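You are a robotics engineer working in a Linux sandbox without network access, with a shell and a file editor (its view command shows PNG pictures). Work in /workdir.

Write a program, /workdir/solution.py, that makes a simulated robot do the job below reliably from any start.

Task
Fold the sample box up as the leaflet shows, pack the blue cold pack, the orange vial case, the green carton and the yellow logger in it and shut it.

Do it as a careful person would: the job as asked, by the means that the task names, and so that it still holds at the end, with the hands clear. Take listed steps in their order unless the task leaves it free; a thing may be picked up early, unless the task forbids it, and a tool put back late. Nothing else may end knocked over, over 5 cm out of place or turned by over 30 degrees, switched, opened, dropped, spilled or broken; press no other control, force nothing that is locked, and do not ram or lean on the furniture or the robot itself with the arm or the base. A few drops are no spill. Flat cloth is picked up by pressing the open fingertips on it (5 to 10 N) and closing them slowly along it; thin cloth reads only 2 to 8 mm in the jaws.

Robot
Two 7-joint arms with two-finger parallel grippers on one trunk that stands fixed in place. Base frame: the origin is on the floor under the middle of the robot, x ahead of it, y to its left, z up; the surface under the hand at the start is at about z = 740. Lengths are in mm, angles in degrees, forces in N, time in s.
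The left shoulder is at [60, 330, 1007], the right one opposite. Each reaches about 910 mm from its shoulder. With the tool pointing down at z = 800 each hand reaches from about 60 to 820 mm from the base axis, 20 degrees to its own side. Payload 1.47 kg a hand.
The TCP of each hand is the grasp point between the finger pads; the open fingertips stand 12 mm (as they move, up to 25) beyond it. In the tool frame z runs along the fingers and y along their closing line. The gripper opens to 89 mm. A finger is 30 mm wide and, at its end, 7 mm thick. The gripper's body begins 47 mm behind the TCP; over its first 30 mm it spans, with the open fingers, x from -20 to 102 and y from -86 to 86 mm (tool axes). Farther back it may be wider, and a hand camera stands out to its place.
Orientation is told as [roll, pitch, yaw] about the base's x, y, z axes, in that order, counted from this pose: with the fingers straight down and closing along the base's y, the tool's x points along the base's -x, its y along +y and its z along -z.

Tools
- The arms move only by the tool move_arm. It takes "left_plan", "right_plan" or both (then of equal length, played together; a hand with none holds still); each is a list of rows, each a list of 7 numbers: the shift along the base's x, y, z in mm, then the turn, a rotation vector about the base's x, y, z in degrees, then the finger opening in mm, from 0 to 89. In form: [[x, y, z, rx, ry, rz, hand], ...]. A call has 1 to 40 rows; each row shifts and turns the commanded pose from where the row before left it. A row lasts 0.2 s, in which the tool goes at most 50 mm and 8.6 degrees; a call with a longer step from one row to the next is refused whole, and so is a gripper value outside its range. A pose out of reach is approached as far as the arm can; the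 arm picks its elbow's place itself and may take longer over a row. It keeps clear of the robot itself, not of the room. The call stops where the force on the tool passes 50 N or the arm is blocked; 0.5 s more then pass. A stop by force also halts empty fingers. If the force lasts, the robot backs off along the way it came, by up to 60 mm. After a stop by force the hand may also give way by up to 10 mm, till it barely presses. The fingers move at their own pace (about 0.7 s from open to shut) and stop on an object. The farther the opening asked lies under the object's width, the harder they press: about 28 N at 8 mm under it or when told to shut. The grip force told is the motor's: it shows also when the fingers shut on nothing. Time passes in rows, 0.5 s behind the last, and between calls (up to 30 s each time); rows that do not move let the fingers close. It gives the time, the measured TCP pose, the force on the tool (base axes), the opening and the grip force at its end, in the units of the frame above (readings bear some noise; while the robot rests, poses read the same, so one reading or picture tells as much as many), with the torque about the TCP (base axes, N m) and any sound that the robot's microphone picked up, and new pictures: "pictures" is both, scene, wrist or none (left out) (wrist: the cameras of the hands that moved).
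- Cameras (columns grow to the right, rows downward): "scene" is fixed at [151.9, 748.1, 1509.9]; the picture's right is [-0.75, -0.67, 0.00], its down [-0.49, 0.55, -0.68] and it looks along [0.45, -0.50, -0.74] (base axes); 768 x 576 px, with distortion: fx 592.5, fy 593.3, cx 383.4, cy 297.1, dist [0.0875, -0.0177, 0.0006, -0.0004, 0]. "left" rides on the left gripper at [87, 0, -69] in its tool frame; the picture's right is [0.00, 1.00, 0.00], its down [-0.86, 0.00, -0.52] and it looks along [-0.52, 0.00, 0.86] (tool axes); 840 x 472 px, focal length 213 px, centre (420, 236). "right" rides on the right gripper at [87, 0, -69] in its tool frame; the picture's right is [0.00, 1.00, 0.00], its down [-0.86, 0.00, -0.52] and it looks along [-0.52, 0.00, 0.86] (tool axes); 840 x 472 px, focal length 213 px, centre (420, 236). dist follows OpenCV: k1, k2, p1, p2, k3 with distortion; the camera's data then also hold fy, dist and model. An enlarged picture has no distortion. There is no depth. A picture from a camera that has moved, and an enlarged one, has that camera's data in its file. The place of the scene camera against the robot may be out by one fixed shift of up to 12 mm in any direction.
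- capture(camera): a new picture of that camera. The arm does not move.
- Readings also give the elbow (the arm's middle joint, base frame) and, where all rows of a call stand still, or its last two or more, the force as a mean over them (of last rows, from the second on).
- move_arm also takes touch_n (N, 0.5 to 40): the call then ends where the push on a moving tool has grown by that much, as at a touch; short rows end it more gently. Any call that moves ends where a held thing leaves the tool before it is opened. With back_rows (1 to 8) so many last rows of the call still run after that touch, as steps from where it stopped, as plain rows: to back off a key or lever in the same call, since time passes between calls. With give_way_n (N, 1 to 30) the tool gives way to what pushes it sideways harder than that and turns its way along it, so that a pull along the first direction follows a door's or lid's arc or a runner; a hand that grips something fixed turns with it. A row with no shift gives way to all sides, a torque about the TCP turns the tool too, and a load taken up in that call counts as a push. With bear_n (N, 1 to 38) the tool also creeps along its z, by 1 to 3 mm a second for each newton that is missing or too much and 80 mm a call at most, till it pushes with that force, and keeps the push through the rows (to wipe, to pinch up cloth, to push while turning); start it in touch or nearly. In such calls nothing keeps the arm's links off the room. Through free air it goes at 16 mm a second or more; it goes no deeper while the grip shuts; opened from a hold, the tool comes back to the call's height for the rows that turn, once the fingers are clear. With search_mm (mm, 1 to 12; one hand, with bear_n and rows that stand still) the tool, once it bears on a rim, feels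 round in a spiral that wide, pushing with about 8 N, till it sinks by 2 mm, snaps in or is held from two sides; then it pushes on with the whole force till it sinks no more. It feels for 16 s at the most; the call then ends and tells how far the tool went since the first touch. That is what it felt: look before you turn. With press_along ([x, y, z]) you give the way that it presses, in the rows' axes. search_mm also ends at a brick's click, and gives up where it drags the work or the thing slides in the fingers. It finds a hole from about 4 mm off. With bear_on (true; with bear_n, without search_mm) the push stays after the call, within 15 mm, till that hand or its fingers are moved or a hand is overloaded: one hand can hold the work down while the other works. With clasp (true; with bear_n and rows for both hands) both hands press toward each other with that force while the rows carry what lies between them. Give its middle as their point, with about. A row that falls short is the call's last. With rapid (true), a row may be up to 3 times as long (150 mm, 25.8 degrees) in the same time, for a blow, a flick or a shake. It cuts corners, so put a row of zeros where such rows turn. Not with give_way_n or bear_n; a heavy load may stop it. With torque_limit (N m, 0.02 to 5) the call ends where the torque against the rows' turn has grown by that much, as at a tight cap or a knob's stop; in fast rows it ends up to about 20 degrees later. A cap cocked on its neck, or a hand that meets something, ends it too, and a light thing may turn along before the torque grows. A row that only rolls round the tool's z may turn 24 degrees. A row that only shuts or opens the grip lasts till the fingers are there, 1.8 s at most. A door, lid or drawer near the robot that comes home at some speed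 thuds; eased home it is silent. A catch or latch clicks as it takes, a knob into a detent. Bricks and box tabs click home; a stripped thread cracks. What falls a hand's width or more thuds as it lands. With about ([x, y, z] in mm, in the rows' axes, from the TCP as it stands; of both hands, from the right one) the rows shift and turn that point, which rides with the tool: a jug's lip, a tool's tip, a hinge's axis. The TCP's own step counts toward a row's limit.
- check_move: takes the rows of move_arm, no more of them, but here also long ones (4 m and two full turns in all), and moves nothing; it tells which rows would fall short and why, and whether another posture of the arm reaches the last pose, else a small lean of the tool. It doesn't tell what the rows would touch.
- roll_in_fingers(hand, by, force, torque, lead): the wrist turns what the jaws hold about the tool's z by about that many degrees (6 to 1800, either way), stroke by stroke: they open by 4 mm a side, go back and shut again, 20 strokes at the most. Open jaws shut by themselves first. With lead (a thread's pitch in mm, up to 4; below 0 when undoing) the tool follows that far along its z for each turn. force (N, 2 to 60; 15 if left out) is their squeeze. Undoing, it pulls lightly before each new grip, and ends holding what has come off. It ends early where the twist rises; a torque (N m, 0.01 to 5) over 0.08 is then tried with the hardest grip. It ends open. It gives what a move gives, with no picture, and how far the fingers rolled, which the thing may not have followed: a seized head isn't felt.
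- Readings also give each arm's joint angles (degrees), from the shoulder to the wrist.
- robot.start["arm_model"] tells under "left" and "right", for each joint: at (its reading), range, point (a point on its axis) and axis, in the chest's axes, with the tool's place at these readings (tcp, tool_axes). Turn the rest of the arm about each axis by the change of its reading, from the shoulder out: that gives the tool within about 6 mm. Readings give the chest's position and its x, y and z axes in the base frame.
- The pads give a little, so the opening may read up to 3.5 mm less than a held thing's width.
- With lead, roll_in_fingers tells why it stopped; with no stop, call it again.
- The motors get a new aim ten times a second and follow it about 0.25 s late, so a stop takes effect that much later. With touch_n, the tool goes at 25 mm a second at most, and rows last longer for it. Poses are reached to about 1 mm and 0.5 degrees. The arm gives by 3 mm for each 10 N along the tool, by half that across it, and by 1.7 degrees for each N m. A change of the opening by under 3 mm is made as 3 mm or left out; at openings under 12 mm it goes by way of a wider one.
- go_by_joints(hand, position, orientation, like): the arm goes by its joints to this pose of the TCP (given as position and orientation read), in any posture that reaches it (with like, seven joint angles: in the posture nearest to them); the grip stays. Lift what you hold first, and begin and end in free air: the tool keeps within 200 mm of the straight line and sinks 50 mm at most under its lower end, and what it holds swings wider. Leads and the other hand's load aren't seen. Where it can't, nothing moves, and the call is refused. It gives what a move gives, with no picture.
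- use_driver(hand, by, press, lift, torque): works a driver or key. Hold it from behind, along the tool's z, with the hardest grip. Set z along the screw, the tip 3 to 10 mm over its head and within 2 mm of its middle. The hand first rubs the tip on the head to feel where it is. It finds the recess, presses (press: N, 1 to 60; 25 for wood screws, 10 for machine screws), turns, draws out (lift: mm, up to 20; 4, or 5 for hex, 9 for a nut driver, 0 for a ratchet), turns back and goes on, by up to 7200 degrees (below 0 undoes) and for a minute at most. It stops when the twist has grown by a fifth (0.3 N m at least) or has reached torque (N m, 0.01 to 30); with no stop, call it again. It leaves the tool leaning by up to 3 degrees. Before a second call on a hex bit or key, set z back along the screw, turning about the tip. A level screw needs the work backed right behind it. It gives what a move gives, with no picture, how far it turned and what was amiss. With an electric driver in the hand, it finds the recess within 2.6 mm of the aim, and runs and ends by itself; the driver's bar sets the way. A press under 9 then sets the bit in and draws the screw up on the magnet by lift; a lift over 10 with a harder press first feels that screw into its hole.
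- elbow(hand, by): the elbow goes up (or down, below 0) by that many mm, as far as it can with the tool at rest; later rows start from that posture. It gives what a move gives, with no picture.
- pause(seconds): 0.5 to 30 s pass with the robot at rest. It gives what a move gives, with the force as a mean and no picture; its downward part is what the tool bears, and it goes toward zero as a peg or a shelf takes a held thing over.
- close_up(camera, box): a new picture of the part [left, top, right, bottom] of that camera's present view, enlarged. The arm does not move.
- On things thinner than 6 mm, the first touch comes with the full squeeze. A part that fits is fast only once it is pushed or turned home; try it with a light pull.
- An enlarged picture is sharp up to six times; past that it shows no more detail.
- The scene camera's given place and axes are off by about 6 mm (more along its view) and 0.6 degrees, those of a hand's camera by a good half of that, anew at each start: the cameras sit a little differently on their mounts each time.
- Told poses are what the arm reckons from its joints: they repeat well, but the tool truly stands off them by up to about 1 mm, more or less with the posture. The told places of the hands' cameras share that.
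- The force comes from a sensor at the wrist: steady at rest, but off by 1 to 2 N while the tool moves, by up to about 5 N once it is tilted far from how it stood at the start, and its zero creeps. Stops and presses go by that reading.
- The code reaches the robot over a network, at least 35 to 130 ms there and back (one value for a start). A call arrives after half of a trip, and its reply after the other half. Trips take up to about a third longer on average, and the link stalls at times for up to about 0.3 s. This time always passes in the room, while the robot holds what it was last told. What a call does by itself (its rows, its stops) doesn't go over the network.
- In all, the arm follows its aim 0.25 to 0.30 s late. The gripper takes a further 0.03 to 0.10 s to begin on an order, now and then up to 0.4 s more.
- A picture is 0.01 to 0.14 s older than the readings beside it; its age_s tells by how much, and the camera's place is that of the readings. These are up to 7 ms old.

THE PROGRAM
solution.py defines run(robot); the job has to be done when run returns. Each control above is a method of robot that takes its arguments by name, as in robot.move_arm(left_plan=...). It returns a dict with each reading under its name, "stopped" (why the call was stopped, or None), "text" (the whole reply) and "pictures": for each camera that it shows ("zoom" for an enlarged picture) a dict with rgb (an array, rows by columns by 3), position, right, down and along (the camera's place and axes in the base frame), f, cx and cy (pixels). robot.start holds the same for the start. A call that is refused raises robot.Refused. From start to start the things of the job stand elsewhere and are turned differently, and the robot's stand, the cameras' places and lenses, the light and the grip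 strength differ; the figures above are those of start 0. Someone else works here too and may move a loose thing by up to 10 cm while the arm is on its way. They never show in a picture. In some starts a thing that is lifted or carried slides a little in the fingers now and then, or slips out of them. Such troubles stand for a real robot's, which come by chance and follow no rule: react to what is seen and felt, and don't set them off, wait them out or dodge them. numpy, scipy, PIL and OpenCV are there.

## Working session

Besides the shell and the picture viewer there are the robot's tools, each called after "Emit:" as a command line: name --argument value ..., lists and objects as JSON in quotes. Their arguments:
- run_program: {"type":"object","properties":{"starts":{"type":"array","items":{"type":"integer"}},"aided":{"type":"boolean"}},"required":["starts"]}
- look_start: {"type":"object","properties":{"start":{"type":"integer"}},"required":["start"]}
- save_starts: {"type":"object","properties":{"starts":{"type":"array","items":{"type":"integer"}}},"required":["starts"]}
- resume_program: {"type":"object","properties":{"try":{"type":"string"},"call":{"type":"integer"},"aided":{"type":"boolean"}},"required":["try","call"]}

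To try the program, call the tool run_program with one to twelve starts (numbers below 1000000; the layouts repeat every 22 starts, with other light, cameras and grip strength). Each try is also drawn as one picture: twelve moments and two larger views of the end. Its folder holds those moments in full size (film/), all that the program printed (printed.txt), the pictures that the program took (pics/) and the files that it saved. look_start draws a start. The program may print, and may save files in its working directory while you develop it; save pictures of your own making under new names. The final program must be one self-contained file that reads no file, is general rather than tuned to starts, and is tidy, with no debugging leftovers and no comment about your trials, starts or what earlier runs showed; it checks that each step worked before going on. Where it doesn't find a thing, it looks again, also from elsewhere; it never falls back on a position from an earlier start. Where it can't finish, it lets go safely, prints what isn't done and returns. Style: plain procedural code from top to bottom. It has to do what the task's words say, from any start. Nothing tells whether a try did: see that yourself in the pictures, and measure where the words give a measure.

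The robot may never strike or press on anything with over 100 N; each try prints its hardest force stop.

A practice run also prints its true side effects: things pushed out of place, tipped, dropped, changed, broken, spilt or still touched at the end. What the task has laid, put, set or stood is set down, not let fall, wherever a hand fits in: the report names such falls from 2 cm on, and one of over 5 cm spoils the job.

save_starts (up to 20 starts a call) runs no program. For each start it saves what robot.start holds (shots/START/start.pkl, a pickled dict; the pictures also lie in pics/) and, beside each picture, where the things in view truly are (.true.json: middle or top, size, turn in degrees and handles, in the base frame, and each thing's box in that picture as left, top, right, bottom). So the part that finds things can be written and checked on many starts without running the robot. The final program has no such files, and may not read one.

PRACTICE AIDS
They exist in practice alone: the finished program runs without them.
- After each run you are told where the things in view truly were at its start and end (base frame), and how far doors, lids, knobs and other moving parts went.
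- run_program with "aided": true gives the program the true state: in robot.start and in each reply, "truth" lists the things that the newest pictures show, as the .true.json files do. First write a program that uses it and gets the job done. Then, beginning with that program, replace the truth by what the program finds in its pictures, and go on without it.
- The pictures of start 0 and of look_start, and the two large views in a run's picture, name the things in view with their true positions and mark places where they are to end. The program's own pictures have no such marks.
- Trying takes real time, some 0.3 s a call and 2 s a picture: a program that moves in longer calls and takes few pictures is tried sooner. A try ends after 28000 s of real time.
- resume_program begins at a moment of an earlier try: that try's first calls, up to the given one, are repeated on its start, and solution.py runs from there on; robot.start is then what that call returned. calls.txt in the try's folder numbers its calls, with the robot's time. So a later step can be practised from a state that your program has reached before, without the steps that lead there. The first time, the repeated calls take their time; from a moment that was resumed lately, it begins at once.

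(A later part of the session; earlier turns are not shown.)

```bash
cd /workdir && cat dev/p3_things.py; cat dev/clean.sh dev/mk.sh dev/logs.sh
```

```text
# ---------------------------------------------------------------- handling the things

LOW, HIGH = 34.0, 72.0  # heights at which a thing is carried over the other things, and over the tray's walls


def tray_stands():
    return state.folds["front wall"] > 80


def clearance(item, pose):
    """The least gap between the fingers in that pose and the other things or the tray's walls."""
    walls = [((0, -78), (206, 10)), ((0, 81), (206, 10)), ((105, 0), (10, 160)), ((-105, 0), (10, 160))] * tray_stands()
    blocks = [(np.array([*box_point(*middle, 0)[:2], state.box[2], 27.5, 0, 0]), np.array([*size, 55]))
              for middle, size in walls]
    blocks += [(other.at, other.size) for other in THINGS if other is not item]
    rises = np.arange(0, 64, 3)
    profile = [(0, 0), *zip(np.interp(rises, [0, 11, 45, 52, 63], [7, 13, 14, 22, 45]), rises)]
    points = np.array([(x, side * (pose[6] / 2 + out), tip_length(pose[6]) - up)
                       for x in range(-16, 17, 8) for side in (1, -1) for out, up in profile]) @ axes(pose).T + pose[:3]
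    return min(np.max(abs((points - middle_of(at)) @ frame_of(at)) - size / 2, axis=1).min() for at, size in blocks)


def plain_grasp(item):
    """The pose that has a flat thing's sides between the pads.

    A far thing is reached by leaning along it, and turns as the pads close.
    """
    bearing = heading(item.at[:2] - SHOULDER["right"])
    skew = wrap(item.at[2] - bearing, 180)
    for lean in range(0, 48, 3):
        along = bearing + skew - np.clip(skew, -0.5 * lean, 0.5 * lean) * (abs(skew) > 40)
        spot, height = item.at[:2] + 0.15 * lean * unit(along), floor_at(item.at) + 4 + 16 * np.sin(np.radians(lean))
        pose = tip_pose(np.array([*spot, TABLE + height]), along - 180, item.size[1], -lean * unit(along))
        if stretch("right", pose) < REACH:
            return opened(pose, item.size[1] + 13 + 0.7 * abs(along - bearing - skew))
    raise Failed("the %s lies out of reach" % item.name)


def other_grasps(item):
    """Upright grasps across any of the thing's axes, for one that lies tilted or hemmed in; the best first."""
    frame, bearing = frame_of(item.at), heading(item.at[:2] - SHOULDER["right"])
    found = []
    for axis, shift, depth, spare in product((1, 0, 2), (0, 0.28, -0.28), (7, 1), (13, 6)):
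        across, lengthways = heading(frame[:, axis]), int(axis == 0)
        span = np.ptp(corners(item, item.at)[:, :2] @ unit(across))
        if abs(frame[2, axis]) < 0.72 and span < 87:
            tip = middle_of(item.at) + shift * item.size[lengthways] * frame[:, lengthways] - [0, 0, depth]
            tip[2] = max(tip[2], TABLE + floor_at(item.at) + 4)
            yaw = bearing + wrap(across + 90 - bearing, 180) - 180
            pose = opened(tip_pose(tip, yaw, item.size[axis]), min(89, span + spare))
            merit = min(clearance(item, pose), 4) + 0.2 * (pose[6] - span + depth)
            merit -= 4 * abs(shift) + 8 * abs(frame[2, axis]) + (axis != 1)
            found.append((merit, pose, item.size[axis], is_flat(item) and axis == 1 and not shift))
    return [grasp[1:] for grasp in sorted(found, key=lambda grasp: -grasp[0])]


def choose_grasp(item):
    """The pose, the width between the pads, and whether the thing can be packed as it is then held."""
    if is_flat(item):
        pose = plain_grasp(item)
        if pose[4:6].any() or item.misses % 4 < 2 and clearance(item, pose) > 2:
            return pose, item.size[1], not pose[4:6].any()
    grasps = other_grasps(item)
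    if not grasps:
        raise Failed("the %s cannot be grasped as it lies" % item.name)
    return grasps[item.misses % len(grasps)]


def locate(item):
    """Look at the thing from just above, following it if it lies elsewhere by now."""
    for _ in range(4):
        if not is_flat(item):
            break
        was = item.at
        travel("right", opened(shifted(plain_grasp(item), z=78), 89))
        item.at = sight(take_view("right"), item)
        if is_flat(item) and np.linalg.norm(item.at[:2] - was[:2]) < 25 and abs(wrap(item.at[2] - was[2], 180)) < 20:
            return
    find_thing(item)


def holds(item):
    """Tells whether the thing is between the fingers; if not, its place is unknown and the hand is taken clear."""
    held = abs(state.now["right_grip_width"] - item.gripped + 1) < 5 and state.now["right_finger_force"] > 1.5
    state.carried = item if held else None
    if not held:
        item.at = None
        grip("right", min(89, max(state.now["right_grip_width"], item.gripped + 6)))
        rise("right", 125)
    return held


def take(item, pose, width):
    """Close the fingers on the thing; tells whether they have it."""
    item.gripped = width
    travel("right", at_least(pose, 110))
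    glide("right", shifted(pose, z=36 if is_flat(item) and clearance(item, pose) > 8 else 60))
    if not move("right", pose, step=5, touch_n=4):
        grip("right", width - item.squeeze)
    item.misses += 1
    if holds(item):
        item.misses = 0
    return item.misses == 0


def carry(item, *goals):
    """Take the held thing up to each goal's height and then across to it; tells whether it is still held."""
    for index, goal in enumerate(goals):
        here = measured("right")
        stopped = move("right", shifted(here, z=max(0, goal[2] - here[2])), opened(goal, here[6]), step=30)
        if not holds(item):
            return False
        if stopped and "held thing" in stopped:
            return carry(item, *goals[index:])
        if stopped:
            raise Failed("the way of the %s is blocked" % item.name)
    return True


def set_down(item, pose, above=LOW):
    """Lower the thing to about the pose till it is felt to stand, and let go; tells whether it was held till then."""
    if not carry(item, shifted(pose, z=above)):
        return False
    touch("right", (0, 0, -above - 8), 4, step=3)
    if not holds(item):
        return False
    state.carried = None
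    grip("right", min(89, item.gripped + 7))
    here = measured("right")
    clear = shifted(here, *(-40 * axes(here)[:, 2]))
    glide("right", clear, at_least(clear, 110))
    return True


def area_map(points):
    """Map of the table within the hull of the points."""
    spots = np.round((points[:, :2] - MAP_CORNER)[:, ::-1] / 4).astype(np.int32)
    return cv2.fillConvexPoly(np.zeros_like(state.free), cv2.convexHull(spots), 1) > 0


def footprint(item, margin):
    return area_map(corners(item, item.at, inset=-margin))


def swept(places, margin, names=tuple(PANELS)):
    """Map of the table that these panels of the flat blank cover on its way through the places, with a margin."""
    outline = np.vstack([PANELS[name].outline for name in names])
    covered = np.any([area_map(outline @ turn(0, 0, yaw).T + [x, y, 0])
                      for was, now in zip(places, places[1:]) for x, y, yaw in np.linspace(was, now, 16)], axis=0)
    return cv2.distanceTransform((~covered).astype(np.uint8), cv2.DIST_L2, 5) * 4 <= margin


def free_spot(item, taken):
    """The nearest place within easy reach with room for the thing and the fingers."""
    bare = ((state.free > 0) | footprint(item, 16)) & ~taken
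    for other in THINGS:
        if other is not item and not other.packed:
            bare &= ~footprint(other, 4)
    room = cv2.distanceTransform(bare.astype(np.uint8), cv2.DIST_L2, 5) * 4
    cells = np.moveaxis(np.indices(room.shape), 0, -1) * 4 + MAP_CORNER
    room *= abs(np.linalg.norm(cells - SHOULDER["right"], axis=2) - 530) < 150
    if room.max() < 44:
        raise Failed("there is no room to put the %s aside" % item.name)
    spots = cells[room >= min(room.max(), 64)]
    return spots[np.argmin(np.linalg.norm(spots - item.at[:2], axis=1))]


def levelled(item, pose, spot):
    """The pose over the spot that turns a thing, grasped tilted in this pose, as near flat as the hand can lean."""
    x, y, z = frame_of(item.at)[:, 2] @ axes(pose)
    bearing = heading(spot - SHOULDER["right"])
    tilt = np.clip(wrap(heading([-z, -x]) + 15, 180) - 15, -42, 25)
    lean = 42 * unit(bearing - 90) if abs(y) > 0.7 else tilt * unit(bearing)
    return np.array([*spot, pose[2], bearing - 180, *lean, pose[6]])


def lay_aside(item, taken):
    """Lay the held thing flat on a free spot. Over walls it goes high enough to swing down in the fingers."""
    start, spot = measured("right"), free_spot(item, taken)
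    block = corners(item, item.at) - start[:3]
    over = shifted(start, *(spot - item.at[:2]), LOW)
    goal = over.copy() if is_flat(item) else levelled(item, start, spot)
    goal[2] = TABLE - (block @ axes(start) @ axes(goal).T)[:, 2].min()
    high = tray_stands() or not is_flat(item)
    if high:
        over = at_least(over, 82 + np.linalg.norm(block, axis=1).max())
    if carry(item, over) and set_down(item, goal, HIGH if high else LOW):
        state.free |= footprint(item, 16) & area_map(state.top) & ~taken
        item.at = lying_flat(item, spot, item.at[2]) if is_flat(item) else None


def put_aside(item, taken):
    """Move the thing to a free spot, if it lies in the way or cannot be packed from where it is."""
    def awkward():
        return not is_flat(item) or (taken & footprint(item, 0)).any() or not choose_grasp(item)[2]

    for _ in range(10):
        if awkward():
            locate(item)
        if not awkward():
            return
        if take(item, *choose_grasp(item)[:2]):
            lay_aside(item, taken)
    raise Failed("the %s could not be put aside" % item.name)


def slide_in_fingers(item):
    """How far the thing, held high over the tray, has slid toward the hand's camera, as its near end shows."""
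    view, pose = take_view("right"), measured("right")
    masks = [cv2.medianBlur((colour(view.red, view.blue) & view.tinted).astype(np.uint8), 5) for colour in item.colours]
    ends = [((on_plane(view, outline[:, 0], HIGH) - pose[:2]) @ axes(pose)[:2, 0]).max()
            for mask in masks for outline in outlines(mask) if cv2.contourArea(outline) > 2500]
    return np.clip(min(ends) + 1.5 - item.size[0] / 2, -15, 15) if ends else 0.0


def bring_in(item):
    """Carry the held thing to the tray and endways over its front wall, then turn it and set it down in its place."""
    def pose(u, v, height, yaw):
        return box_pose((u, v, height + 4), yaw, item.size[1])

    start, lane = measured("right"), 0.6 * item.place[0]
    endways = -90 if start[3] > -180 else -270
    off_wall = shifted(start, *(box_axes() @ [0, min(0, -145 - in_box(start)[1]), LOW]))
    way = [] if floor_at(item.at) else [off_wall, pose(lane, -145, LOW, endways)]
    if not carry(item, *way, pose(lane, 0, HIGH, endways)):
        return False
    goal = pose(item.place[0] - slide_in_fingers(item), item.place[1], 3, -180)
    if not (carry(item, pose(lane, 0, LOW + 3, endways)) and set_down(item, goal)):
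        return False
    item.at = lying_flat(item, goal, state.box[2])
    return True


def look_at_tray():
    travel("right", box_pose((0, -15, 140), -180, 89))
    look_at_box("right", *state.loose & {"back wall"})


def lies_well(item):
    """Flat in its place, and clear of where the lid's wings and flap come down."""
    inside = np.all(abs(in_box(corners(item, item.at)) - [0, 2]) < [88, 64])
    return is_flat(item) and inside and np.linalg.norm(in_box(item.at) - item.place) < 9


def pack(item):
    """Set the thing down in its place in the tray, anew if it slips or is seen to lie badly."""
    for _ in range(12):
        if not item.packed:
            look_at_tray()
        locate(item)
        if item.packed and lies_well(item):
            return
        item.packed = False
        pose, width, ready = choose_grasp(item)
        if not take(item, pose, width):
            continue
        if ready:
            item.packed = bring_in(item)
        else:
            lay_aside(item, swept([state.box, state.box], 30, ("base", "flap")))
    raise Failed("the %s could not be packed" % item.name)
cd /workdir; cat dev/p1_core.py dev/p[2-6]_*.py > solution.py; python3 -m py_compile solution.py; rm -rf __pycache__; wc -l solution.py
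cd /workdir; cat dev/p1_core.py $(ls dev/p[2-9]_*.py 2>/dev/null) dev/dbg.py dev/e.py > solution.py; python3 -m py_compile solution.py; rm -rf __pycache__
# sh dev/logs.sh RUN [pattern to keep]: condensed logs of all starts of a run
for d in /workdir/runs/$1*; do echo "--- $(basename $d)"; grep -v "held thing left\|FAR" $d/log.txt | grep -E "${2:-.}" | sed -e 's/  */ /g' -e 's/(the readings.*//' -e 's/; the commanded.*//' | cut -c1-170; grep -v '^truly' $d/printed.txt | tail -n 3 | cut -c1-200; done
```

```bash
cd /workdir && cat dev/p2_vision.py
```

```text
# ---------------------------------------------------------------- the blank and the things

def blank_panels():
    """name: (parent, a point of the crease, the way out from the crease, outline), all in the flat blank."""
    def strip(v0, half0, v1, half1):
        return [(-half0, v0), (half0, v0), (half1, v1), (-half1, v1)]

    panels = {"base": (None, (0, 0), (0, 1), strip(-81.5, 101.5, 81.5, 101.5)),
              "front wall": ("base", (0, -81.5), (0, -1), strip(-81.5, 103, -134.5, 103)),
              "wall top": ("front wall", (0, -134.5), (0, -1), strip(-134.5, 103, -141.5, 103)),
              "inner wall": ("wall top", (0, -141.5), (0, -1), strip(-141.5, 98.5, -192.5, 95.5)),
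              "back wall": ("base", (0, 81.5), (0, 1), strip(81.5, 101.5, 134.5, 101.5)),
              "lid": ("back wall", (0, 134.5), (0, 1), strip(134.5, 97, 288, 97)),
              "flap": ("lid", (0, 288), (0, 1), strip(288, 92, 330, 80))}
    side = np.array([(101.5, -76.5), (154, -76.5), (154, 76.5), (101.5, 76.5)])
    ear = np.array([(104.5, 76.5), (152, 76.5), (152, 116.5), (142, 137.5), (104.5, 137.5)])
    wing = np.array([(97, 139), (118, 152), (132, 169), (141, 191), (141, 262.5), (97, 279.5)])
    for sign, name in FLANK.items():
        panels[name + " side"] = ("base", (101.5 * sign, 0), (sign, 0), side * [sign, 1])
        panels[name + " wing"] = ("lid", (97 * sign, 0), (sign, 0), wing * [sign, 1])
        for end, which in END.items():
            panels["%s %s ear" % (name, which)] = (name + " side", (0, 78 * end), (0, end), ear * [sign, end])
    return {name: SimpleNamespace(parent=parent, crease=np.array([*crease, 0.0]), axis=np.cross([*out, 0], [0, 0, 1]),
                                  outline=np.c_[outline, np.zeros(len(outline))])
            for name, (parent, crease, out, outline) in panels.items()}


def thing(name, size, place, squeeze, *colours):
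    """A thing to be packed at `place` in the tray, gripped by `squeeze` mm under its width.

    Each colour tells from log(red / green) and log(blue / green) which pixels may show it; a second one is for glare.
    """
    return SimpleNamespace(name=name, size=np.array(size, float), place=np.array(place, float), squeeze=squeeze,
                           colours=colours, at=None, packed=False, gripped=0.0, misses=0)


FLANK, END = {-1: "near", 1: "far"}, {-1: "front", 1: "back"}
PANELS = blank_panels()
THINGS = [thing("blue cold pack", (85, 50, 20), (-41, 30), 7,
                lambda red, blue: (blue - red > 0.33) & (blue > 0.08)),
          thing("orange vial case", (80, 40, 22), (43, -28), 7,
                lambda red, blue: red > 0.22 + 0.3 * abs(blue)),
          thing("green carton", (75, 35, 22), (-42, -31), 4,
                lambda red, blue: (red < -0.36) & (blue < -0.2),
                lambda red, blue: (red < -0.265) & (blue < -0.14)),
          thing("yellow logger", (62, 34, 18), (45, 35), 7,
                lambda red, blue: (red > 0) & (blue < np.minimum(-0.44, -0.16 - 2 * red)))]


def panel_frames(box, folds):
    """Each panel's (rotation, shift) from the flat blank into the base frame."""
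    frames = {None: (turn(0, 0, box[2]), np.array([*box[:2], TABLE + 1.5]))}
    for name, part in PANELS.items():
        rotation, shift = frames[part.parent]
        if folds.get(name):
            fold = turn(*(part.axis * folds[name]))
            rotation, shift = rotation @ fold, shift + rotation @ (part.crease - fold @ part.crease)
        frames[name] = rotation, shift
    return frames


def placed(frame, points):
    return points @ frame[0].T + frame[1]


# ---------------------------------------------------------------- pictures

MAP_CORNER, MAP_SIZE = np.array([100.0, -700.0]), np.array([900, 1500])


def take_view(hand):
    """A new picture of the hand's camera as colour ratios, balanced on the green table.

    The first guess at the balance comes from the grey gripper, till the camera has had a good sight of the table.
    """
    picture = note(state.robot.capture(camera=hand))["pictures"][hand]
    rgb = cv2.GaussianBlur(picture["rgb"].astype(np.float32), (0, 0), 0.7) + 3
    gain = state.gain.get(hand, 130 / np.median(rgb[425:465, 300:540], axis=(0, 1)))
    rgb *= gain
    rgb[390:] = 1
    red, blue, lit = np.log(rgb[..., 0] / rgb[..., 1]), np.log(rgb[..., 2] / rgb[..., 1]), rgb.max(axis=2) > 45
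    greenish = lit & (abs(red + 0.19) < 0.11) & (abs(blue + 0.11) < 0.16)
    if greenish.mean() > 0.02:
        red, blue = red - np.median(red[greenish]) - 0.19, blue - np.median(blue[greenish]) - 0.15
    if greenish.mean() > 0.08:
        state.gain.setdefault(hand, gain * 120 * np.exp([-0.19, 0, -0.15]) / np.median(rgb[greenish], axis=0))
    return SimpleNamespace(hand=hand, red=red, blue=blue, lit=lit, tinted=rgb.max(axis=2) > 25, tan=red - 0.5 * blue,
                           table=lit & (abs(red + 0.19) < 0.09) & (abs(blue + 0.15) < 0.1),
                           white=(rgb[..., 1] > 135) & (abs(red) < 0.1) & (abs(blue) < 0.12),
                           eye=np.array(picture["position"], float), f=picture["f"],
                           axes=np.array([picture[key] for key in ("right", "down", "along")], float),
                           centre=np.array([picture["cx"], picture["cy"]]) - 0.5)


def camera(view):
    """Place and axes of the view's camera, put right by what is known of its mount."""
    mount = state.mount[view.hand]
    return view.eye + mount[:3] @ view.axes, turn(*mount[3:]) @ view.axes


def project(view, points):
    eye, frame = camera(view)
    seen = (points - eye) @ frame.T
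    return view.centre + view.f * seen[..., :2] / np.maximum(seen[..., 2:], 1e-3)


def on_plane(view, pixels, height=0.0):
    """Where the pixels' rays meet a level plane that high above the table."""
    eye, frame = camera(view)
    rays = (pixels - view.centre) / view.f @ frame[:2] + frame[2]
    return eye[:2] + rays[..., :2] * (TABLE + height - eye[2]) / np.minimum(rays[..., 2:], -1e-3)


def sample(image, pixels):
    pixels = np.clip(pixels, -9, 9999).astype(np.float32)
    return cv2.remap(image.astype(np.float32), pixels[..., 0], pixels[..., 1], cv2.INTER_LINEAR)


def outlines(mask):
    return cv2.findContours(mask, cv2.RETR_EXTERNAL, cv2.CHAIN_APPROX_SIMPLE)[0]


def from_above(view, image, cell):
    """The image laid on the table, as a map with x down its rows."""
    x, y = np.mgrid[:MAP_SIZE[0]:cell, :MAP_SIZE[1]:cell] + MAP_CORNER[:, None, None]
    return sample(image, project(view, np.dstack([x, y, np.full_like(x, TABLE)])))


def card_shadow(view, box, folds, cell):
    """Map of the part of the table that the card hides from the camera."""
    eye = camera(view)[0]
    mask = np.zeros(-(-MAP_SIZE // cell), np.uint8)
    frames = panel_frames(box, folds)
    for name, part in PANELS.items():
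        rays = placed(frames[name], part.outline) - eye
        spots = eye[:2] + rays[:, :2] * (TABLE + 1.5 - eye[2]) / np.minimum(rays[:, 2:], -20)
        cv2.fillConvexPoly(mask, np.round((spots - MAP_CORNER)[:, ::-1] * 16 / cell).astype(np.int32), 1, shift=4)
    return mask


# ---------------------------------------------------------------- finding the box

def rough_fit(view, starts, scanned=(), swing=40):
    """Move the model, and swing the scanned panels, till it covers the most card and the least table."""
    evidence = from_above(view, (view.lit & (view.tan > 0.24)) - 0.3 * (view.lit & (view.tan < 0.12)) - view.table, 3)

    def score(box, folds):
        return cv2.mean(evidence * card_shadow(view, box, folds, 3))[0]

    def climb(box, folds):
        best = score(box, folds)
        for step in (32, 16, 8, 4, 2):
            while True:
                near = [box + step * sign * way for way in np.diag([1, 1, 0.25]) for sign in (1, -1)]
                scores = [score(other, folds) for other in near]
                if max(scores) <= best + 1e-5:
                    break
                best, box = max(scores), near[int(np.argmax(scores))]
        return best, box

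    folds = dict(state.folds)
    for _ in range(2 if scanned else 1):
        starts = [max((climb(np.array(start, float), folds) for start in starts), key=lambda found: found[0])[1]]
        for name in scanned:
            was = state.folds[name]
            angles = np.arange(was + swing, -110 if name.endswith(" ear") else was - 41, -4)
            scores = [score(starts[0], {**folds, name: angle}) - 4e-6 * min(40, abs(angle - was)) for angle in angles]
            folds[name] = angles[np.argmax(scores)]
    return starts[0], folds


def outline_matches(view, box, folds, reach):
    """For points on the model's silhouette, the card's edge within `reach` pixels across it.

    Returns {panel: (points in the flat blank, edge pixels, edge normals)}.
    """
    frames, mask = panel_frames(box, folds), card_shadow(view, box, folds, 1)
    offsets = np.arange(-reach - 3, reach + 3.1, 0.5)
    matches = {}
    for name, part in PANELS.items():
        def pixels(points):
            return project(view, placed(frames[name], points))

        sides = [np.linspace(a, b, 2 + int(np.linalg.norm(b - a) / 4))
                 for a, b in zip(part.outline, np.roll(part.outline, 1, axis=0))]
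        points = np.vstack([side[1:-1] for side in sides])
        along = pixels(np.vstack([side[2:] for side in sides])) - pixels(points)
        normals = along[:, ::-1] * [1, -1] / np.maximum(np.linalg.norm(along, axis=1), 1e-9)[:, None]
        for_out = np.sum(normals * (pixels(points) - pixels(0.9 * points + 0.1 * part.outline.mean(axis=0))), axis=1)
        normals *= np.sign(for_out)[:, None]
        points[:, 2] = 1.5 * np.sign(np.sum(normals * (pixels(points + [0, 0, 1]) - pixels(points)), axis=1))
        line = pixels(points)[:, None] + offsets[:, None] * normals[:, None]
        outside = on_plane(view, pixels(points) + 3 * normals, 1.5) - MAP_CORNER
        tan, lit = sample(view.tan, line), sample(view.lit, line)
        card_ends = (tan[:, :-12] > 0.24) & (tan[:, 12:] < 0.14) & (lit[:, 12:] > 0.9)
        drop = np.maximum(tan[:, 4:-8] - tan[:, 8:-4], 0) * card_ends
        weight = drop ** 4 * (abs(np.arange(drop.shape[1]) - np.argmax(drop, axis=1)[:, None]) <= 3)
        found = (drop.max(axis=1) > 0.1) & (sample(mask, outside[:, None, ::-1])[:, 0] < 0.5)
        if found.any():
            across = weight[found] @ offsets[6:-6] / weight[found].sum(axis=1)
            matches[name] = points[found], pixels(points[found]) + across[:, None] * normals[found], normals[found]
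    return matches


def fine_fit(views, box, folds, calibrated=()):
    """Fit place, folds and the mounts of the calibrated hands' cameras to the card's edges.

    Returns the place, the folds and the edges' misses in pixels.
    """
    names = sorted(state.loose)
    prior = np.array([*box, *[folds[name] for name in names], *np.zeros(6 * len(calibrated))])
    slack = np.array([8, 8, 3] + [5] * len(names) + [3, 3, 3, 0.4, 0.4, 0.4] * len(calibrated))

    def unpack(values):
        state.mount.update(zip(calibrated, values[3 + len(names):].reshape(-1, 6)))
        return values[:3], {**folds, **dict(zip(names, values[3:]))}

    def gaps(values):
        frames = panel_frames(*unpack(values))
        parts = [np.sum((project(view, placed(frames[name], points)) - edge) * normals, axis=1)
                 for view, found in zip(views, matches) for name, (points, edge, normals) in found.items()]
        return np.concatenate([[], *parts])

    def misses(values, soft):
        gap = gaps(values) / soft
        return np.r_[soft * np.sign(gap) * np.sqrt(np.log1p(gap ** 2)), (values - prior) / slack]

    values = prior
    for reach in (10, 6, 3):
        matches = [outline_matches(view, *unpack(values), reach) for view in views]
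        values = least_squares(misses, values, args=(reach / 4,), x_scale=slack, max_nfev=15).x
    return *unpack(values), gaps(values)


def misfit(view, box, folds):
    """Areas (mm2) of table seen where the model has card, and of card seen beside the model.

    The things and the brown drawings on the white leaflet are left out.
    """
    def grown(mask, by):
        return cv2.dilate(mask.astype(np.uint8), np.ones((by, by))) > 0

    things = np.any([colour(view.red, view.blue) for item in THINGS for colour in item.colours], axis=0)
    elsewhere = ~grown(cv2.medianBlur(things.astype(np.uint8), 5), 19)
    leaflet = np.zeros(things.shape, np.uint8)
    for outline in outlines(cv2.medianBlur(view.white.astype(np.uint8), 5)):
        cv2.fillConvexPoly(leaflet, cv2.convexHull(outline), 1)
    shadow = card_shadow(view, box, folds, 3) > 0
    bare, card = (from_above(view, ~grown(~(mask & elsewhere), 5), 3)
                  for mask in (view.table, view.lit & (view.tan > 0.26) & ~grown(leaflet, 15)))
    return 9 * bare[~grown(~shadow, 7)].sum(), 9 * card[grown(shadow, 19) & ~grown(shadow, 7)].sum()


def box_agrees(view, box, folds, gaps):
    return np.sum(abs(gaps) < 1.5) > max(40, 0.6 * len(gaps)) and max(misfit(view, box, folds)) < 500


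def see_box(hand, scanned=()):
    """Bring the model up to date with one picture; tells whether the two agree."""
    view = take_view(hand)
    nearby = [state.box + [*(60 * unit(way)), spin] for way in range(0, 360, 90) for spin in (-15, 15)]
    loose = sorted(state.loose)
    for starts, swung, swing in (([state.box], scanned, 40), ([state.box], loose, 40), (nearby, loose, 88)):
        box, folds, gaps = fine_fit([view], *rough_fit(view, starts, swung, swing))
        if box_agrees(view, box, folds, gaps):
            state.box = box
            state.folds.update({name: folds[name] for name in swung})
            return True
    return False


def look_at_box(hand, *scanned):
    """Find the box and the scanned folds anew: from where the hand is, then from higher up."""
    was = state.box
    for _ in range(3):
        if see_box(hand, scanned):
            if not stands_at(was):
                raise Failed("the box does not stay in its place")
            return
        glide(hand, shifted(measured(hand), z=50))
    raise Failed("the box does not look as it should by now")


def approach(hand, pose, *scanned, height=110.0):
    """Look at the box from above the pose, then go down to where the pose is by that look."""
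    was = state.box
    travel(hand, at_least(pose, height), height)
    look_at_box(hand, *scanned)
    travel(hand, carried_along(pose, was, state.box), height)


# ---------------------------------------------------------------- finding the things

def frame_of(at):
    """The axes of a thing lying at (x, y, heading, height of its middle, pitch, roll)."""
    return Rotation.from_euler("ZYX", at[[2, 4, 5]], degrees=True).as_matrix()


def middle_of(at):
    return np.array([at[0], at[1], TABLE + at[3]])


def corners(item, at, inset=0.0):
    cube = np.mgrid[-0.5:1, -0.5:1, -0.5:1].reshape(3, -1).T * (item.size - 2 * inset)
    return cube @ frame_of(at).T + middle_of(at)


def floor_at(spot):
    """The tray's floor stands above the table by the thickness of the card."""
    return 3.0 * np.all(abs(in_box(spot)) < [100, 80])


def lying_flat(item, spot, angle):
    return np.array([*spot[:2], angle, floor_at(spot) + item.size[2] / 2, 0, 0])


def is_flat(item):
    return item.at is not None and not item.at[4:].any()


def patches(view, item, colour):
    """(place on the table, hull) of each patch of that colour that might be the thing, the biggest first."""
    mask = (colour(view.red, view.blue) & view.tinted).astype(np.uint8)
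    mask = cv2.morphologyEx(cv2.medianBlur(mask, 3), cv2.MORPH_CLOSE, np.ones((5, 5)))
    for outline in sorted(outlines(mask), key=cv2.contourArea, reverse=True):
        hull = cv2.convexHull(outline)[:, 0]
        spots = on_plane(view, hull, item.size[2] / 2).astype(np.float32)
        middle = (spots.min(axis=0) + spots.max(axis=0)) / 2
        on_table = cv2.pointPolygonTest(state.top, middle.tolist(), True) > -20
        if on_table and 0.25 < cv2.contourArea(spots) / np.prod(item.size[:2]) < 7:
            yield middle, hull


def fit_block(item, seen, starts, free):
    """Fit the thing's block to (view, hull) pairs by the first `free` numbers of its place; returns (miss, place)."""
    ways = unit(np.arange(0, 360, 15))
    scales = [(middle_of(starts[0]) - view.eye) @ view.axes[2] / view.f for view, _ in seen]

    def misses(values):
        block = corners(item, np.r_[values[1:], starts[0][free:]], 3)
        gaps = [scale * (np.max(project(view, block) @ ways, axis=0) - np.max(hull @ ways, axis=0))
                for scale, (view, hull) in zip(scales, seen)]
        sunk = max(0.0, TABLE + 1 - block[:, 2].min())
        return np.r_[np.concatenate(gaps) + values[0], values[0] - 2, [sunk] * 4 * (free > 3)]

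    fits = [least_squares(misses, [2, *start[:free]], loss="soft_l1", max_nfev=20) for start in starts]
    best = min(fits, key=lambda fit: fit.cost)
    return np.sqrt(np.mean(best.fun ** 2)) + 0.3 * abs(best.x[0] - 2), np.r_[best.x[1:], starts[0][free:]]


def best_fit(fits, most):
    return min((fit for fit in fits if fit[0] < most), key=lambda fit: fit[0], default=(None, None))[1]


def sight(view, item):
    """Where the thing lies, if the view shows it lying flat."""
    return best_fit([fit_block(item, [(view, hull)], [lying_flat(item, spot, angle) for angle in (0, 60, 120)], 3)
                     for colour in item.colours for spot, hull in patches(view, item, colour)], 2.8)


def views_from(hand, stands):
    """One view from each (x, y, height, yaw), taken only when it is asked for."""
    for x, y, height, yaw in stands:
        travel(hand, tip_pose(np.array([x, y, TABLE + height]), yaw, 89))
        yield take_view(hand)


BLANK_STANDS = [(550, 200, 180, 90), (560, 200, 140, 180), (540, 220, 180, 270)]
THING_STANDS = [(560, -20, 200, -90), (620, -150, 240, -180), (560, -150, 240, -270)]
SPARE_STANDS = [(680, -250, 170, -130), (460, -300, 170, -230), (560, 40, 200, -180), (520, -80, 260, -30)]


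def study(item, spot):
    """Make out from three views how the thing at the spot lies, tilted or not; None if it is not there."""
    views = list(views_from("right", [(*(spot + 30 * unit(way) - [32, 0]), 120, -180) for way in (60, 180, 300)]))
    flat = [lying_flat(item, spot, angle) for angle in (0, 60, 120)]
    tilts = [(0, 0), (45, 0), (-45, 0), (0, 45), (0, -45), (0, 90), (85, 0)]
    fits = []
    for colour in item.colours:
        near = [[hull for middle, hull in patches(view, item, colour) if np.linalg.norm(middle - spot) < 70]
                for view in views]
        seen = [(view, hulls[0]) for view, hulls in zip(views, near) if hulls]
        if len(seen) > 1:
            miss, at = fit_block(item, seen, [start + [0, 0, 0, 15, *tilt] for start in flat for tilt in tilts], 6)
            level = abs(frame_of(at)[2, 2]) > 0.985 and at[3] < flat[0][3] + 9
            fits += [fit_block(item, seen, flat, 3)] + [(miss + 0.6, at)] * (not level)
    return best_fit(fits, 4.0)


def find_thing(item):
    """Search the table and the tray for a patch of the thing's colour that proves to be the thing."""
    for view in views_from("right", THING_STANDS + SPARE_STANDS):
        for spot, _ in [patch for colour in item.colours for patch in patches(view, item, colour)][:2]:
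            item.at = study(item, spot)
            if item.at is not None:
                return
    raise Failed("the %s was not found" % item.name)


def map_table(views):
    """Keep a map of where the table is bare, and the outline of the top that the blank lies on."""
    seen = np.max([from_above(view, view.table, 4) for view in views], axis=0) > 0.5
    state.free = cv2.morphologyEx(seen.astype(np.uint8), cv2.MORPH_OPEN, np.ones((5, 5)))
    blank = cv2.dilate(card_shadow(views[0], state.box, state.folds, 4), np.ones((7, 7)))
    parts = cv2.connectedComponents(state.free | blank)[1]
    cells = np.argwhere(state.free * (parts == parts[blank > 0][0]))
    if len(cells) < 1000:
        raise Failed("the table was not seen")
    state.top = cv2.convexHull((cells * 4 + MAP_CORNER).astype(np.float32))[:, 0]


def survey():
    """See the blank from all sides, which also tells how the cameras sit on their mounts, and find the things."""
    for hand in SIDE:
        unfold_arm(hand, tip_pose(np.array([*PARKING[hand], TABLE + 240]), CAMERA_OUT[hand], 89))
    state.folds = dict.fromkeys(PANELS, 0.0)
    for shift in ([0, 0, 0, 0], [-40, 70, 40, 20], [30, -50, 20, -20]):
        views = list(views_from("left", np.add(BLANK_STANDS, shift)))
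        park("left")
        views += views_from("right", np.add(THING_STANDS, shift))
        park("right")
        for view in views[:3]:
            guess = rough_fit(view, [(570, 170, yaw) for yaw in range(-45, 300, 45)])
            box, folds, gaps = fine_fit(views, *guess, calibrated=list(SIDE))
            if all(box_agrees(each, box, folds, gaps) for each in views):
                state.box = np.array([*box[:2], wrap(box[2] - 90) + 90])
                map_table(views)
                for item in THINGS:
                    item.at = next((at for at in (sight(each, item) for each in views[:2:-1]) if at is not None), None)
                    if item.at is None:
                        find_thing(item)
                return
            state.mount = {hand: np.zeros(6) for hand in SIDE}
    raise Failed("the flat box was not found")
```

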